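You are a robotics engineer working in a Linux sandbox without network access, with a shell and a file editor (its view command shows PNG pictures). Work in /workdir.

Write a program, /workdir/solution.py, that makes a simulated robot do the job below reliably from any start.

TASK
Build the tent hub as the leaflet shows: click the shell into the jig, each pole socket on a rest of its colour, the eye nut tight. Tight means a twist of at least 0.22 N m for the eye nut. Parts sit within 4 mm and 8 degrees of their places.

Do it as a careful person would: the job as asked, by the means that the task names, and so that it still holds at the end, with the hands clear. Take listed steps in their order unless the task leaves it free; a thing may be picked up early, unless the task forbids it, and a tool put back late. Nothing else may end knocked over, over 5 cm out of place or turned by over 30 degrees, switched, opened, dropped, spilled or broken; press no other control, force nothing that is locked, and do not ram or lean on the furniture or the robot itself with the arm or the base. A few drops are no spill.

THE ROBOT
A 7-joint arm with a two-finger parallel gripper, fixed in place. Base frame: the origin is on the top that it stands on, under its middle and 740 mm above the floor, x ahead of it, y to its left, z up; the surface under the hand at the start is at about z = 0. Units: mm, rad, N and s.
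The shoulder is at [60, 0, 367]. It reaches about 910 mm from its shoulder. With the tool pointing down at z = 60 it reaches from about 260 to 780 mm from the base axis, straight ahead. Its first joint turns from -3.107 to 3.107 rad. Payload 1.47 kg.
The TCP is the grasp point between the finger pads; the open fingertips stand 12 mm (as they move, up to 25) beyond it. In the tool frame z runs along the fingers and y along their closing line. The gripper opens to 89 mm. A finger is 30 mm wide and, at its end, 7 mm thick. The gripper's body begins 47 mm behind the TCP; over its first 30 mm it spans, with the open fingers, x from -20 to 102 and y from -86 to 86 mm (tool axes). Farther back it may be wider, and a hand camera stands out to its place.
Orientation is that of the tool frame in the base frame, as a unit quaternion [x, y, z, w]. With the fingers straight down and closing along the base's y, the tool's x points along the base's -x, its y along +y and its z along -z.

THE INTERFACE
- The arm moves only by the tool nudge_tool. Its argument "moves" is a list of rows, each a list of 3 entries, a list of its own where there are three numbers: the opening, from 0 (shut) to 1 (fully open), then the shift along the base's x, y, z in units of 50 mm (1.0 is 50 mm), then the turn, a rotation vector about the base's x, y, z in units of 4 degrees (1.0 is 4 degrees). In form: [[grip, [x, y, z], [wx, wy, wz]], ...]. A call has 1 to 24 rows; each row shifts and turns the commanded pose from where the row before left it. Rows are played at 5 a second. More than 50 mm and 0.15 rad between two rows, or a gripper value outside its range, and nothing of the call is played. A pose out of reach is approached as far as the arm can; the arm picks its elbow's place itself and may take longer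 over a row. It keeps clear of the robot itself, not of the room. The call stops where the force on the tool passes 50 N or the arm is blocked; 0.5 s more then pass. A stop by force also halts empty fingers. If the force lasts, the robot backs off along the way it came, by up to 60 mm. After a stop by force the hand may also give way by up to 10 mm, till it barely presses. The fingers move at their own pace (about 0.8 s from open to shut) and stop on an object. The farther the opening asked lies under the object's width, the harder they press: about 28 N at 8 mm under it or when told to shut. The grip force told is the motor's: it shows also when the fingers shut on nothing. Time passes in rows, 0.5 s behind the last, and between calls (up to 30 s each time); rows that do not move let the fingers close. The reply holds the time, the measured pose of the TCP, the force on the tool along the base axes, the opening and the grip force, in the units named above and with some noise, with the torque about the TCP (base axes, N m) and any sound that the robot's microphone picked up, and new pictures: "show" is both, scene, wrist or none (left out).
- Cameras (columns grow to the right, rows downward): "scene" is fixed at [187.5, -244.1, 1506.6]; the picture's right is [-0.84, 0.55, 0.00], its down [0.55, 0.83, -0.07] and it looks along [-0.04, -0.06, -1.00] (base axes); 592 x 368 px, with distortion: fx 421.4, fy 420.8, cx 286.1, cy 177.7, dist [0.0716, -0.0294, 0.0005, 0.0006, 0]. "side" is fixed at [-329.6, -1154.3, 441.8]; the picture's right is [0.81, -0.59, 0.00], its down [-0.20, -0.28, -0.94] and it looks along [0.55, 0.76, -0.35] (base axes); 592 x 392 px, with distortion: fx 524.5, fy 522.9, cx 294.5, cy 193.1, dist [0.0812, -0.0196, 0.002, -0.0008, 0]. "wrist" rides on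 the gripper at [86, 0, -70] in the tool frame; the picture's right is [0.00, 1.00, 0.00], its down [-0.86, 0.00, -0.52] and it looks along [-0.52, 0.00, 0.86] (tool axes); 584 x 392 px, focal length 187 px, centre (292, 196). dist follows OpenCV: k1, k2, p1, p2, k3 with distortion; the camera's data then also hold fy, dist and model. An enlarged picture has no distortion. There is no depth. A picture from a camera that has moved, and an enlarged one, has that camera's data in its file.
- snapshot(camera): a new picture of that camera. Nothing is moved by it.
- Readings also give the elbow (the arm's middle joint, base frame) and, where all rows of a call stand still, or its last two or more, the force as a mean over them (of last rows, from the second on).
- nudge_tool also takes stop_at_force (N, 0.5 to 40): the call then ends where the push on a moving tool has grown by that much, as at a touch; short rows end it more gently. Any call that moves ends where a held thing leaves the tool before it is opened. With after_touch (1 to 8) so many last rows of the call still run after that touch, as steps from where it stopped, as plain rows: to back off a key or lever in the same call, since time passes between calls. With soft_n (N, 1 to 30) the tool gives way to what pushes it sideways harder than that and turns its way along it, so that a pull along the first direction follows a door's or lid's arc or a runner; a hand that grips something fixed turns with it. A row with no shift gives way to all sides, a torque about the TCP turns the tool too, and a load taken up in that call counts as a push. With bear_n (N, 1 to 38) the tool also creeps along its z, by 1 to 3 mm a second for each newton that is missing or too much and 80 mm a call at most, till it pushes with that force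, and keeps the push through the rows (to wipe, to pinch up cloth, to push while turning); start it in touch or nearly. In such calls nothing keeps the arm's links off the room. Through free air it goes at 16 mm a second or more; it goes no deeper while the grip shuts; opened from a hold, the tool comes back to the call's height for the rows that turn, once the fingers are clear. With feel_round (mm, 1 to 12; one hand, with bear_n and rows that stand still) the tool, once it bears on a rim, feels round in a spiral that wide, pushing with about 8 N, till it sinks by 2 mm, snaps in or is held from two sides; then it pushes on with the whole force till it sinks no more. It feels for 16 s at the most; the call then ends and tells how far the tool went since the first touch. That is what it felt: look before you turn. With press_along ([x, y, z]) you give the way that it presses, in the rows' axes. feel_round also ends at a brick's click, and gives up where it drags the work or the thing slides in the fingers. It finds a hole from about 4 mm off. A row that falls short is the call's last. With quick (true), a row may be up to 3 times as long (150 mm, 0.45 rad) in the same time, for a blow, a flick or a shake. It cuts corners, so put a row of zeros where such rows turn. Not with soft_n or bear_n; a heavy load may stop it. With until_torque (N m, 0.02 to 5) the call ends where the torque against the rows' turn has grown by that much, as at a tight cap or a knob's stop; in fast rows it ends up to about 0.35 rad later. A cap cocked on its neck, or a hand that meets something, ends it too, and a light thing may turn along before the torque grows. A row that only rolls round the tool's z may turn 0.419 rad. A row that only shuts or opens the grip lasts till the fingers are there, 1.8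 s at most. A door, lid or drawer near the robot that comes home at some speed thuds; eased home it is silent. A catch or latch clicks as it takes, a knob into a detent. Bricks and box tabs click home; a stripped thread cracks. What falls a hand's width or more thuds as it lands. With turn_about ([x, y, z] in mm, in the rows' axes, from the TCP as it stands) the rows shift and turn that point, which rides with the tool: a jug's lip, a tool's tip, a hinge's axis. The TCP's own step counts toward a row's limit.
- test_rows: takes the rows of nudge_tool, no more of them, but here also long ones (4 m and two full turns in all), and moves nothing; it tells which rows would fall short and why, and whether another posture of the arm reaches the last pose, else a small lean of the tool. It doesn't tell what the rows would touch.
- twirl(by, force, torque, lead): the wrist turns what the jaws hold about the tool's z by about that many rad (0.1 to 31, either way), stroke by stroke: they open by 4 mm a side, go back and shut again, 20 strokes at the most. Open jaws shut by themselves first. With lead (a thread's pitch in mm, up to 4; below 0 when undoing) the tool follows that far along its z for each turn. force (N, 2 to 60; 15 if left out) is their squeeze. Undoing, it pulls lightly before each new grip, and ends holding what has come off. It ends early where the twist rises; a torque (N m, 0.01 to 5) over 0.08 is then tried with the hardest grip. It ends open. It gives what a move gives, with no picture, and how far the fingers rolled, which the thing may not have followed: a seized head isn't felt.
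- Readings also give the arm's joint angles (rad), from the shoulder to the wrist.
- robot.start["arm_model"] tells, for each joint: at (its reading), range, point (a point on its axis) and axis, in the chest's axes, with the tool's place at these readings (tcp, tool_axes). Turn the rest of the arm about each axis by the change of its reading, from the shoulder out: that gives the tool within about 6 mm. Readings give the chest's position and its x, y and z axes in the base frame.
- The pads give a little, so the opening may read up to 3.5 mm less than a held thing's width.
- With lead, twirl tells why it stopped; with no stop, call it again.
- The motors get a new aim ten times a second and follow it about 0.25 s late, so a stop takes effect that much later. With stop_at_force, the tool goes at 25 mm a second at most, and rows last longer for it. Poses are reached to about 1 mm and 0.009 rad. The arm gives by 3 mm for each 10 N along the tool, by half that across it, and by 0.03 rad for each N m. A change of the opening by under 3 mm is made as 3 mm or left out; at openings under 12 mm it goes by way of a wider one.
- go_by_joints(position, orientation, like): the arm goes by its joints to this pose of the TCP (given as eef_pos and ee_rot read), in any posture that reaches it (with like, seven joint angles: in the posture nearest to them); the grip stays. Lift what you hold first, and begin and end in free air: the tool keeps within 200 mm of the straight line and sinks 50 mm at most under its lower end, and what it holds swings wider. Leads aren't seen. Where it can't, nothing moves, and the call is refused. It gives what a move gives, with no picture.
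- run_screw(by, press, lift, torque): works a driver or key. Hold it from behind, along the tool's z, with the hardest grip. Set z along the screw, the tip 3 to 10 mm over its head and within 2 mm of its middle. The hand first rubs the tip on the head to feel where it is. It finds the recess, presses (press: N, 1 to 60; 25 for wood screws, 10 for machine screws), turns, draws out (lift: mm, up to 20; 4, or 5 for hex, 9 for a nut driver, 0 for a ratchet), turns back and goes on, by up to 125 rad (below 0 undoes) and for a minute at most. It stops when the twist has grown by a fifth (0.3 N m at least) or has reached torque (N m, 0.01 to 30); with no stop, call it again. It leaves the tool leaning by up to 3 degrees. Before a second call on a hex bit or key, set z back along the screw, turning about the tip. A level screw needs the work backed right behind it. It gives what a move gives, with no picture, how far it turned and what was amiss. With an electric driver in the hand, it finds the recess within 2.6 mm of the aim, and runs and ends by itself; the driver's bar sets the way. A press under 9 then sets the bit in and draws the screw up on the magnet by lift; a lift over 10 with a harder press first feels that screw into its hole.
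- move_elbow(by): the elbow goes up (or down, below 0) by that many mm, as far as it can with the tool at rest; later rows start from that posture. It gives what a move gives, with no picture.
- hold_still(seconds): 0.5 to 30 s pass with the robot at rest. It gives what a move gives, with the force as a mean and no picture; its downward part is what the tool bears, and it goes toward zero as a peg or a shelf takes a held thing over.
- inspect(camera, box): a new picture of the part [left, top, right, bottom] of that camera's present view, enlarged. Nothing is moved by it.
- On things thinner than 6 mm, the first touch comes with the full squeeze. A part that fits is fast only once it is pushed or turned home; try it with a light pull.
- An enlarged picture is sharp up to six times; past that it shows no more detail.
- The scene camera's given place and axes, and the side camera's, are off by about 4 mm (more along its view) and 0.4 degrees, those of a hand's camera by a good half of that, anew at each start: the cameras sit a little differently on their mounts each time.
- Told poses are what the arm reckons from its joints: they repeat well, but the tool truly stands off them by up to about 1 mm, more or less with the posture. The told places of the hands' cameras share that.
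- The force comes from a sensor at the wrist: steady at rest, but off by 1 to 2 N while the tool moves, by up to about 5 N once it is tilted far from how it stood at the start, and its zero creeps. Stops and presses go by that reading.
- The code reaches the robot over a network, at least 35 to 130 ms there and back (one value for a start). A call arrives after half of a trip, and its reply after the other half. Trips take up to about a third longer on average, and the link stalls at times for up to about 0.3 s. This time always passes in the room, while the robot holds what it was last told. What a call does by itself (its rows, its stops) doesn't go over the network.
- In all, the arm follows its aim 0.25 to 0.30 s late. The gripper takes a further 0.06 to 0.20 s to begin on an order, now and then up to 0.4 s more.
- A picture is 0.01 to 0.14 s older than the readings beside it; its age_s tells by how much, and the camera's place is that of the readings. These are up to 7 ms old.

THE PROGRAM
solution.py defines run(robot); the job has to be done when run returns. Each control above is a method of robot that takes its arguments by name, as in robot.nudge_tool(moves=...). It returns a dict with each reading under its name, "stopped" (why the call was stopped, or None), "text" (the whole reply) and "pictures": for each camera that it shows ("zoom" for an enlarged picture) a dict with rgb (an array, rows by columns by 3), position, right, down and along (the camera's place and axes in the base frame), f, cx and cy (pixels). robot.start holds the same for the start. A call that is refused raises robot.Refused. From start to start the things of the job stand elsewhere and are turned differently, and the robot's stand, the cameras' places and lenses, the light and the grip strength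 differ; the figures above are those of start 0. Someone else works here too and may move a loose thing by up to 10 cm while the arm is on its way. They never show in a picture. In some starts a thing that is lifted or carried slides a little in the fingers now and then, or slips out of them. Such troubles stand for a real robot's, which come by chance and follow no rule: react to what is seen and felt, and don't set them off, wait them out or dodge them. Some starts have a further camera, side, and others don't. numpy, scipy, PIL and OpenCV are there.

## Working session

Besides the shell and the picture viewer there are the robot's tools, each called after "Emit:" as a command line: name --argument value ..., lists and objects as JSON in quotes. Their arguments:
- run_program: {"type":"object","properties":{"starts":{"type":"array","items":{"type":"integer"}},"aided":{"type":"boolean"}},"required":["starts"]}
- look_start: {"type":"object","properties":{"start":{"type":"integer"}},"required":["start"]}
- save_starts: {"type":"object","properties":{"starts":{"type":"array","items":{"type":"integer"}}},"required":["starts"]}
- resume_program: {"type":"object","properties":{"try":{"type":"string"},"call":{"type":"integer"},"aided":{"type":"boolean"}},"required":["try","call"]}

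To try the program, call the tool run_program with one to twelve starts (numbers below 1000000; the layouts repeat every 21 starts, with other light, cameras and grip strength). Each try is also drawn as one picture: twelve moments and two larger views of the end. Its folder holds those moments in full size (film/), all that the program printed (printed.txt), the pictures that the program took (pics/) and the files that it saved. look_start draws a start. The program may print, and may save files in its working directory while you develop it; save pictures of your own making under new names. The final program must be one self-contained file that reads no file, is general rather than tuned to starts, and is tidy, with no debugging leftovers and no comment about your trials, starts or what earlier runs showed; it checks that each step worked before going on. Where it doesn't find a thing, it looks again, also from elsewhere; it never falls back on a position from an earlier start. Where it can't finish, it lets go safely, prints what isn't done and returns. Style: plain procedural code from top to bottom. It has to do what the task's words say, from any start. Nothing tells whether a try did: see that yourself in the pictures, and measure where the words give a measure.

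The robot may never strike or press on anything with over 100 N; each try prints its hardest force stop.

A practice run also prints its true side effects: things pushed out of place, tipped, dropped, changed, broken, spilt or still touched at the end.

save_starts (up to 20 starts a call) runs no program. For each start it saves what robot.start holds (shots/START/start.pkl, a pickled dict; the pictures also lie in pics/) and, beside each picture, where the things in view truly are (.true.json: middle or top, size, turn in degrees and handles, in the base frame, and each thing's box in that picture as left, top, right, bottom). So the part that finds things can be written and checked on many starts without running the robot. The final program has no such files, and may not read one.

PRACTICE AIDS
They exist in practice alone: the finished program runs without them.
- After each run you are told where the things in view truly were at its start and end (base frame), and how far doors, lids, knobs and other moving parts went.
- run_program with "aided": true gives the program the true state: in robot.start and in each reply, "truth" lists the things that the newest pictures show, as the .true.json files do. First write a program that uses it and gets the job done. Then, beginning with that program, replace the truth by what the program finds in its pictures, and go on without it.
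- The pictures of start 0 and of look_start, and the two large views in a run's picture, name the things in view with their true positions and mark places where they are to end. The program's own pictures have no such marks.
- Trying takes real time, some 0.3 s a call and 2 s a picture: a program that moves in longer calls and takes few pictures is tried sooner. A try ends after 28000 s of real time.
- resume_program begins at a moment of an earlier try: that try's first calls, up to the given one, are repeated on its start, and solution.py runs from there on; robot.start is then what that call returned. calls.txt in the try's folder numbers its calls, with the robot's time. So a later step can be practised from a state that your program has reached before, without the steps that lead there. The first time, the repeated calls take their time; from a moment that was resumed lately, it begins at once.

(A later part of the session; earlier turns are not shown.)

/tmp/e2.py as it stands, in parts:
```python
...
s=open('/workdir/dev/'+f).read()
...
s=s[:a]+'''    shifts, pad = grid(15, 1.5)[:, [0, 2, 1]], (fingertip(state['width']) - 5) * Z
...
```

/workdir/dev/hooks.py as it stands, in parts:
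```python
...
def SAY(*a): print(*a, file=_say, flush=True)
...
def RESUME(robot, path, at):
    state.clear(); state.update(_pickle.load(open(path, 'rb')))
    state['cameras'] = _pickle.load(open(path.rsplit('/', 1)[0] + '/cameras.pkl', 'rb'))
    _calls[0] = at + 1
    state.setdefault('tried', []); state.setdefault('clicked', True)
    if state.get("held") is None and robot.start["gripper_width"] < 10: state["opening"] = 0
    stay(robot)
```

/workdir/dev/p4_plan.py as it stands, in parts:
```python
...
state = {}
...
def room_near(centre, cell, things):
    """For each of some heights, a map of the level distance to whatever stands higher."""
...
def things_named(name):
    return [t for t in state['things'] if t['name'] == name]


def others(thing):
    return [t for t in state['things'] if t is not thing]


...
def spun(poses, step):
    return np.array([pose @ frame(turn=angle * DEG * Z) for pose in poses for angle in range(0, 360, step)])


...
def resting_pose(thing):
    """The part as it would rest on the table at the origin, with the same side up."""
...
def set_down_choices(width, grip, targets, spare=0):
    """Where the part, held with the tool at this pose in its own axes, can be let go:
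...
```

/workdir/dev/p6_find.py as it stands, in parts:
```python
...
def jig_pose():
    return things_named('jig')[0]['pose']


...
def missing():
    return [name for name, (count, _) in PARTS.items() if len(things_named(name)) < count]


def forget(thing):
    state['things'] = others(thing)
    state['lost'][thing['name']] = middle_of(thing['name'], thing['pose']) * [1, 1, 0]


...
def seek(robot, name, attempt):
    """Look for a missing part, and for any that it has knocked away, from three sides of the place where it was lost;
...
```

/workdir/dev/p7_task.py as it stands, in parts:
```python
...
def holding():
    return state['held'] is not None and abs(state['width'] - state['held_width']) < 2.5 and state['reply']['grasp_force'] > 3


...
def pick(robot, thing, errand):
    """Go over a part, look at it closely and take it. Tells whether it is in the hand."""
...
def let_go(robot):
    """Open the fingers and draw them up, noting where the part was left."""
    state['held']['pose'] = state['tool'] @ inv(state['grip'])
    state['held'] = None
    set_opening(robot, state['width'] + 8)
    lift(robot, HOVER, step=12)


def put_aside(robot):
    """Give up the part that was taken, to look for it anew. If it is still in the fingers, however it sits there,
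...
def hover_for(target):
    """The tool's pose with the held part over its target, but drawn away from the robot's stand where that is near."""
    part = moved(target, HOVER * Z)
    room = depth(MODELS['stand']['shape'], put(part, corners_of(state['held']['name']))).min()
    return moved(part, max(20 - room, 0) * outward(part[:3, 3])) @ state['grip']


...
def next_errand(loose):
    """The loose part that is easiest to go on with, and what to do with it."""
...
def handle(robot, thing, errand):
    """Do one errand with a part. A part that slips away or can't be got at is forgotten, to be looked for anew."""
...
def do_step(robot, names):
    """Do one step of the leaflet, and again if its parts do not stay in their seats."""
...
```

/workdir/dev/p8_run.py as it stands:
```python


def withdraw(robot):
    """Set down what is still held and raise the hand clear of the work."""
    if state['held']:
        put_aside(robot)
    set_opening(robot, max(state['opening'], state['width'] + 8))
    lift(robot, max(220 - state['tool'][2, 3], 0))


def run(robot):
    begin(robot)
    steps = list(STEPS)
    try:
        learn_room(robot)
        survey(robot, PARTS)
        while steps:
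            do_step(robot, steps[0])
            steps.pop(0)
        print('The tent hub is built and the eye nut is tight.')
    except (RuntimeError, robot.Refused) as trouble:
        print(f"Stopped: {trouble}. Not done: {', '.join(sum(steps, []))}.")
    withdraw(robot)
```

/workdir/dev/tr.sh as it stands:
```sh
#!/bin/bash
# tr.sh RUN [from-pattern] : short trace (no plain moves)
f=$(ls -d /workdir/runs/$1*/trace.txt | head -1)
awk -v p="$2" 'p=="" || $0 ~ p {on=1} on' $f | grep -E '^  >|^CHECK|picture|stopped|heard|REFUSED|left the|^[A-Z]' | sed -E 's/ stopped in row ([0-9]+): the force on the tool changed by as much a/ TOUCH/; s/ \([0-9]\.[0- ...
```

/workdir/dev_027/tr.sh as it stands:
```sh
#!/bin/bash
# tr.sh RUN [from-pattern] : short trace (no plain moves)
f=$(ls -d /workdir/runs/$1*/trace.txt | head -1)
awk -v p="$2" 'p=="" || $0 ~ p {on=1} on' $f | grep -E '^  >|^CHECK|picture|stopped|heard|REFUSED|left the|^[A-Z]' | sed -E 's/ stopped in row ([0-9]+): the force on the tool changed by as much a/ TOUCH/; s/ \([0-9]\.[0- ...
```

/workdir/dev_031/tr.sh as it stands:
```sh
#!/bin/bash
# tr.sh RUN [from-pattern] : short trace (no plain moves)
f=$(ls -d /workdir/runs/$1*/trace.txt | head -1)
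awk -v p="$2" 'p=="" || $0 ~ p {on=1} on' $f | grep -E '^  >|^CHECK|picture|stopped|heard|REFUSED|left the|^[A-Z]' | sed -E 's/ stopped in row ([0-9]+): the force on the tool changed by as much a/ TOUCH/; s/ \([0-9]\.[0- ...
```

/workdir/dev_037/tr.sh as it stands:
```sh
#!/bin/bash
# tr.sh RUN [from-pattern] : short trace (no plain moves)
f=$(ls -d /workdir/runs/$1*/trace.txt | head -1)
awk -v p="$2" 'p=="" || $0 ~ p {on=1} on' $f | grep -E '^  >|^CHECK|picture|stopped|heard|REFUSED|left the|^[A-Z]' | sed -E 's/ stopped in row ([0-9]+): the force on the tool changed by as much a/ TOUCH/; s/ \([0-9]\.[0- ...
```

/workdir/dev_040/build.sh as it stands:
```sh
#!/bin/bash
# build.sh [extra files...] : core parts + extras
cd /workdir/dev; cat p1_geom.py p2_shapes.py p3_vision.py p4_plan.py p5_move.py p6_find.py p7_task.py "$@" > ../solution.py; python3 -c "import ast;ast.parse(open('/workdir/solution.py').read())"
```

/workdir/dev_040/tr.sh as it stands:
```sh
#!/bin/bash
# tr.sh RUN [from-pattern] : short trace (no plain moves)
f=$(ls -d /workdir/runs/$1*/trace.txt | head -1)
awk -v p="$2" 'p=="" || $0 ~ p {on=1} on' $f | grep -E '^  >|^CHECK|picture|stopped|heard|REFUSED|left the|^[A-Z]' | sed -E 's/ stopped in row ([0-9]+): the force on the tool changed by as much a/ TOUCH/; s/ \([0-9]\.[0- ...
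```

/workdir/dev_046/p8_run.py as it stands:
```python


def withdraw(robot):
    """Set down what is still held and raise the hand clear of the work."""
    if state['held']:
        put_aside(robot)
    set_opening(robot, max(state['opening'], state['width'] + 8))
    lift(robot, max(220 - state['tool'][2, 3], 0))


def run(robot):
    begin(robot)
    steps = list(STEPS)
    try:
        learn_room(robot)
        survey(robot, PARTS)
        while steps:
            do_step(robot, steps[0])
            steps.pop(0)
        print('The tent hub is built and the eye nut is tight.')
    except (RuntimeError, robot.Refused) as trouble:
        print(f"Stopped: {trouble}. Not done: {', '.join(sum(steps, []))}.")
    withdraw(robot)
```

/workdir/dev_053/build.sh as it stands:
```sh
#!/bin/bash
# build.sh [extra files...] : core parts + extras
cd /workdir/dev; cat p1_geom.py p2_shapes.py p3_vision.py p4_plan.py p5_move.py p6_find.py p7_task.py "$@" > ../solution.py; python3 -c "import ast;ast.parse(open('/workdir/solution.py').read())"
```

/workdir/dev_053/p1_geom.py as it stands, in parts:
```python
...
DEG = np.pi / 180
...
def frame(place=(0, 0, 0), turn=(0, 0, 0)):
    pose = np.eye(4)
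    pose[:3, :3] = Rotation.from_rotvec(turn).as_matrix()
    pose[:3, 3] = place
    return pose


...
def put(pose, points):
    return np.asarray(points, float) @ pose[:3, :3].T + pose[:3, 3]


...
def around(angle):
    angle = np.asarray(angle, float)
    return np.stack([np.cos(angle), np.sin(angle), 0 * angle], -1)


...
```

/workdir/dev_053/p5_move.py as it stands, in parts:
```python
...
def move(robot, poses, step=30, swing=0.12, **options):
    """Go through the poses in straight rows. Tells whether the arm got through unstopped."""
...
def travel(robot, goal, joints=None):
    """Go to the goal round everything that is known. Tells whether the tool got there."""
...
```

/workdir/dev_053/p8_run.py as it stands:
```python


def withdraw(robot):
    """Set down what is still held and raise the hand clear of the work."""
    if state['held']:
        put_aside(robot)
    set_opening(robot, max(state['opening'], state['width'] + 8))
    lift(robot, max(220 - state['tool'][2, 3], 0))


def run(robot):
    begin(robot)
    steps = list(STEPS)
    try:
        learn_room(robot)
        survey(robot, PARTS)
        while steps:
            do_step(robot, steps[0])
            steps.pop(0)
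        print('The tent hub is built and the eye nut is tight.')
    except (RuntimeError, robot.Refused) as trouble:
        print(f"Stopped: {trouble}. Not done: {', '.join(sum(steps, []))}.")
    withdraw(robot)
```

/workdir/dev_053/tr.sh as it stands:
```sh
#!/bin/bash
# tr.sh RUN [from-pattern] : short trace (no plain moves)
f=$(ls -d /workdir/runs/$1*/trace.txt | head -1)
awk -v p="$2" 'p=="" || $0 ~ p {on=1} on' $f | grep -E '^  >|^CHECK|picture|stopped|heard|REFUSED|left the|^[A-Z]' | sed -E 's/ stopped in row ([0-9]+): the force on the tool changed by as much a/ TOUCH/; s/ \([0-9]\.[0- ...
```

```bash
cd /workdir/dev; grep CHECKPOINT ../runs/053_start100/trace.txt; cat > x29.py <<'E'
def run(robot):
    r = robot.hold_still(seconds=0.5)
    w = [l.split() for l in open('/workdir/dev/resume.txt') if l.strip()][0]
    RESUME(robot, '/workdir/runs/%s/cp%s.pkl' % tuple(w[:2]), int(w[2]))
    name = w[3].replace('_', ' ')
    def free():
        for _ in range(10):
            if name in missing(): seek(robot, name, 0); continue
            thing, errand = next_errand([t for t in things_named(name) if 'seated' not in t])
            if errand == 'push': handle(robot, thing, errand)
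            elif pick(robot, thing, 'shift') and holding(): return thing
            elif state['held']: put_aside(robot)
        raise RuntimeError('stuck')
    for r, angle in eval(w[4]):
        thing = free()
        J = jig_pose()
        place = put(J, r * around(angle * DEG) + 42 * Z)
        poses = spun([frame(place) @ resting_pose(thing)], 15) if name != 'eye nut' else np.array([frame(place, t * DEG * Z) @ resting_pose(thing) for t in range(0, 360, 15)])
        choices = set_down_choices(state['held_width'], state['grip'], (poses, np.zeros(len(poses)), room_near(place, 1, others(thing))), -1)
        _, target, joints = choices[0]
        travel(robot, hover_for(target), joints)
        move(robot, [target @ state['grip']], 5, stop_at_force=4)
        let_go(robot)
        forget(thing)
        SAY('PLACED', place)
    do_step(robot, [name])
E
N=$(grep "CHECKPOINT handle washer" ../runs/053_start100/trace.txt | head -1 | awk '{print $NF}'); echo "053_start100 $N $N washer ((68,30),(72,148),(80,205),(66,270))" > resume.txt; ./build.sh x29.py hooks.py; cat resume.txt; sed -n "$((N-1)),$((N+1))p" ../runs/053_start100/calls.txt; grep -E "^$N " ../runs/053_start100/trace.txt
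```

```text
CHECKPOINT handle shell call 27
CHECKPOINT handle buffer ring call 57
CHECKPOINT handle red socket call 82
CHECKPOINT handle red socket call 98
CHECKPOINT handle blue socket call 118
CHECKPOINT handle blue socket call 134
CHECKPOINT handle blue socket call 156
CHECKPOINT handle blue socket call 174
CHECKPOINT handle blue socket call 195
CHECKPOINT handle cover call 224
CHECKPOINT handle washer call 243
CHECKPOINT handle eye nut call 264
CHECKPOINT handle eye nut call 284
053_start100 243 243 washer ((68,30),(72,148),(80,205),(66,270))
242 426.7 s nudge_tool
243 426.8 s inspect
244 430.9 s go_by_joints
243 picture 55 wrist zoom 3.3
```

Emit:
resume_program --try "053_start100" --call 243

```text
start 100: the program ran to its end; ended at 711 s after 159 calls; force stops 0; side effects: none; picture: runs/057_start100/film.png
truly, at the start (base frame, mm): buffer ring middle [626.0, -297.0, 9.0], turned -95.0 degrees; blue pole socket middle [261.0, -71.0, 9.0], turned 115.0 degrees; blue pole socket middle [386.0, 11.0, 17.0], turned 45.0 degrees; blue pole socket middle [482.0, 90.0, 9.0], turned -117.0 degrees; blue pole socket middle [330.0, 68.0, 17.0], turned 45.0 degrees; red pole socket middle [336.0, -226.0, 9.0], turned -107.0 degrees; red pole socket middle [409.0, 170.0, 9.0], turned -126.0 degrees; hub cover middle [798.0, -217.0, 9.0], turned 37.0 degrees; thick washer middle [754.0, -413.0, 4.0], turned 44.0 degrees; hub shell middle [433.0, -321.0, 33.0], turned -69.0 degrees; eye nut middle [657.0, -367.0, 9.0], turned 146.0 degrees; socket rest middle [318.0, 85.0, 9.0], turned -45.0 degrees; leaflet middle [710.0, 123.0, 133.0], turned -50.0 degrees
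truly, at the end (base frame, mm): buffer ring middle [523.0, -113.0, 26.0], turned -79.0 degrees; blue pole socket middle [542.0, -45.0, 26.0], turned 75.0 degrees; blue pole socket middle [573.0, -161.0, 26.0], turned -45.0 degrees; blue pole socket middle [475.0, -64.0, 26.0], turned 135.0 degrees; blue pole socket middle [590.0, -94.0, 26.0], turned 15.0 degrees; red pole socket middle [506.0, -179.0, 26.0], turned -105.0 degrees; red pole socket middle [456.0, -131.0, 26.0], turned -165.0 degrees; hub cover middle [524.0, -113.0, 45.0], turned 36.0 degrees; thick washer middle [524.0, -113.0, 58.0], turned -74.0 degrees; hub shell middle [523.0, -113.0, 38.0], turned -45.0 degrees; eye nut middle [657.0, -367.0, 9.0], turned 146.0 degrees; leaflet middle [710.0, 123.0, 133.0], turned -50.0 degrees; socket rest middle [318.0, 85.0, 9.0], turned -45.0 degrees
```

```bash
cd /workdir; W=170 dev/tr.sh 057_start100 | grep -vE "socket rest|examine_held|refit (eye)" | cut -c1-160 | head -90
```

```text
  > plan_pick washer seat cost 7.6 [ 750.3 -412.1   30.8] tilt 35.0 yaw -20.0 op 41.8
  > plan_pick washer shift cost 7.5 [ 750.3 -412.1   30.8] tilt 35.0 yaw -20.0 op 41.8
[p0]   > refit washer q 0.78 [ 750.1 -412.1    1.8] tilt 7.0 yaw 0.1 moved [-2.   0.7  1.9]
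  > plan_pick washer shift cost 7.7 [ 749.2 -411.2   32.7] tilt 35.0 yaw -50.2 op 41.8
[p1]   > refit washer q 0.62 [ 751.5 -412.7   -0. ] tilt 0.0 yaw 0.0 moved [ 1.4 -0.5 -1.8]
  > plan_pick washer shift cost 5.9 [ 749.8 -411.7   30.9] tilt 35.0 yaw -30.0 op 41.8
  > pick washer shift True
PLACED [570.26 -65.13  41.99]
[p2] [p3] [p4]   > locate washer mark 0.10 [572.8 -68.1  11.7] tilt 1.3 yaw -0.0
  > plan_pick washer seat cost inf False op None
  > plan_pick washer shift cost inf False op None
CHECKPOINT handle washer call 272
[p5]   > refit washer q 0.72 [571.7 -68.2   9.5] tilt 4.7 yaw -2.4 moved [-1.1 -0.1 -2.2]
  > plan_pick washer shift cost inf False op None
  > plan_push washer None
[p6] [p7] [p8]   > locate washer mark 0.09 [572.7 -68.2  11.7] tilt 4.5 yaw 179.4
  > plan_pick washer seat cost inf False op None
  > plan_pick washer shift cost inf False op None
CHECKPOINT handle washer call 285
[p9]   > refit washer q 0.69 [572.5 -68.1  11.7] tilt 4.5 yaw 170.7 moved [-0.2  0.1 -0. ]
  > plan_pick washer shift cost inf False op None
  > plan_push washer ('[572.3 -67.7  38.7] tilt 0.0 yaw -47.1', array([572., -68.,  39.]), array([605., -37.,  39.]))
291 nudge 20 {'stop_at_force': 4} t515 [573.9 -67.6  44.3] F [1.3, 0.4, 0.7] T 0.0 w 0.0 22.7  stopped in row 20: the force on the tool changed by as much  
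  > plan_pick washer seat cost 2.5 [595.3 -46.5  38.3] tilt 0.2 yaw -59.4 op 41.8
  > plan_pick washer shift cost 2.8 [595.5 -46.3  38.6] tilt 1.0 yaw -49.4 op 41.8
[p10]   > refit washer q 0.58 [599.  -43.8  11.7] tilt 4.5 yaw 169.0 moved [ 3.6  3.1 -0. ]
  > plan_pick washer shift cost 2.7 [599.1 -43.1  38.6] tilt 1.0 yaw -51.1 op 41.8
  > pick washer shift True
PLACED [453.39 -92.48  41.99]
[p11] [p12] [p13]   > locate washer mark 0.04 [454.9 -92.   12.2] tilt 0.8 yaw -60.2
  > plan_pick washer seat cost inf False op None
  > plan_pick washer shift cost inf False op None
CHECKPOINT handle washer call 317
[p14]   > refit washer q 0.60 [454.7 -92.   12.2] tilt 0.8 yaw -61.2 moved [-0.3 -0.  -0. ]
  > plan_pick washer shift cost inf False op None
  > plan_push washer ('[454.6 -92.   39.2] tilt 0.0 yaw -95.4', array([455., -92.,  39.]), array([410., -88.,  39.]))
323 nudge 20 {'stop_at_force': 4} t575 [456.5 -91.9  44.3] F [0.8, 0.1, 0.7] T 0.0 w 0.0 19.7  stopped in row 20: the force on the tool changed by as much  
  > plan_pick washer seat cost 2.6 [423.  -88.9  38.9] tilt 0.5 yaw -101.2 op 41.8
  > plan_pick washer shift cost 2.4 [423.  -88.9  38.9] tilt 0.5 yaw -101.2 op 41.8
[p15]   > refit washer q 0.62 [441.  -88.6  12. ] tilt 0.0 yaw -0.0 moved [17.8  0.3 -0.2]
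  > plan_pick washer shift cost 3.9 [441.  -88.6  38.5] tilt 0.0 yaw -110.0 op 41.8
  > pick washer shift True
PLACED [ 461.16 -164.93   41.99]
  > locate washer mark 0.12 [ 462.1 -164.8   11.9] tilt 2.3 yaw 0.0
  > plan_pick washer seat cost 8.9 [ 459.8 -172.    40.9] tilt 7.3 yaw -100.2 op 36.3
  > plan_pick washer shift cost 8.8 [ 459.8 -172.    40.9] tilt 7.3 yaw -100.2 op 36.3
[p19]   > refit washer q 0.65 [ 462.  -164.5   11.9] tilt 2.3 yaw 3.0 moved [-0.1  0.3 -0. ]
  > plan_pick washer shift cost 7.4 [ 460.1 -171.8   40.9] tilt 7.3 yaw -97.3 op 36.3
  > pick washer shift True
PLACED [ 539.56 -177.05   41.99]
[p20] [p21] [p22]   > locate washer mark 0.07 [ 539.9 -178.2   11.9] tilt 4.3 yaw -0.0
  > plan_pick washer seat cost inf False op None
  > plan_pick washer shift cost inf False op None
CHECKPOINT handle washer call 373
[p23]   > refit washer q 0.68 [ 540.1 -178.4   11.9] tilt 4.3 yaw 4.4 moved [ 0.2 -0.2 -0. ]
  > plan_pick washer shift cost inf False op None
  > plan_push washer ('[ 539.7 -178.5   39. ] tilt 0.0 yaw 15.4', array([ 540., -178.,   39.]), array([ 552., -222.,   39.]))
379 nudge 20 {'stop_at_force': 4} t677 [ 541.6 -178.5   44.3] F [0.9, -0.2, 0.5] T 0.02 w 0.0 21.6  stopped in row 20: the force on the tool changed by as much 
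  > plan_pick washer seat cost 2.5 [ 548.1 -208.8   38.4] tilt 0.1 yaw 14.4 op 41.8
CHECKPOINT handle washer call 383
  > plan_pick washer seat cost 2.5 [ 548.1 -208.8   38.4] tilt 0.1 yaw 14.4 op 41.8
[p24]   > refit washer q 0.57 [ 549.5 -213.3   11.9] tilt 4.3 yaw 7.1 moved [ 1.  -4.6  0. ]
  > plan_pick washer seat cost 2.4 [ 549.1 -213.5   38.4] tilt 0.1 yaw 17.1 op 41.8
  > pick washer seat True
396 nudge 13 {'stop_at_force': 4} t704 [ 524.9 -112.7   81.8] F [0.4, -0.1, 0.6] T 0.01 w 29.6 28.0  stopped in row 13: the force on the tool changed by as much
  > set_down left 1.0 part [ 521.9 -113.6   54.7] tilt 0.2 yaw 15.1 target [ 522.3 -113.3   53.7] tilt 0.0 yaw 15.2
[p26]   > in_place washer True q 0.61 off [ 0.3  0.3 -0. ] turn [-0.1  0.1 -0. ]
[p27]   > in_place washer True q 0.66 off [0.1 0.1 0. ] turn [ 0.   0.1 -0. ]
```

```bash
cd /workdir/dev; cat build.sh; ./build.sh p8_run.py hooks.py; wc -l ../solution.py; ls /workdir /workdir/dev
```

```text
#!/bin/bash
# build.sh [extra files...] : core parts + extras
cd /workdir/dev; cat p1_geom.py p2_shapes.py p3_vision.py p4_plan.py p5_move.py p6_find.py p7_task.py "$@" > ../solution.py; python3 -c "import ast;ast.parse(open('/workdir/solution.py').read())"
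1806 ../solution.py
/workdir:
dev
dev_027
dev_031
dev_037
dev_040
dev_046
dev_053
pics
runs
shots
solution.py
start0

/workdir/dev:
base0.py
build.sh
e1.py
e2.py
e3.py
e4.py
fix_start0.npy
hooks.py
meas.py
mont.py
off.py
p1_geom.py
p2_shapes.py
p3_vision.py
p4_plan.py
p5_move.py
p6_find.py
p7_task.py
p8_run.py
resume.txt
sub.py
sum.sh
t_97.py
t_board.py
t_bug.py
t_cp.py
t_ends.py
t_ends2.py
t_ends3.py
t_ends4.py
t_foot.py
t_foot2.py
t_h3.py
t_held.py
t_held2.py
t_inplace.py
t_inplace2.py
t_leaf.py
t_loc.py
t_mc.py
t_mc2.py
t_plan.py
t_rad.py
t_route.py
t_w68.py
t_wash.py
t_wash2.py
tr.py
tr.sh
truth.py
util.py
views.py
x1.py
x10.py
x11.py
x12.py
x2.py
x20.py
x21.py
x22.py
x23.py
x24.py
x25.json
x25.py
x26.py
x27.py
x28.py
x29.py
x3.py
x4.py
x5.py
x6.py
x7.py
x8.py
x9.py
```

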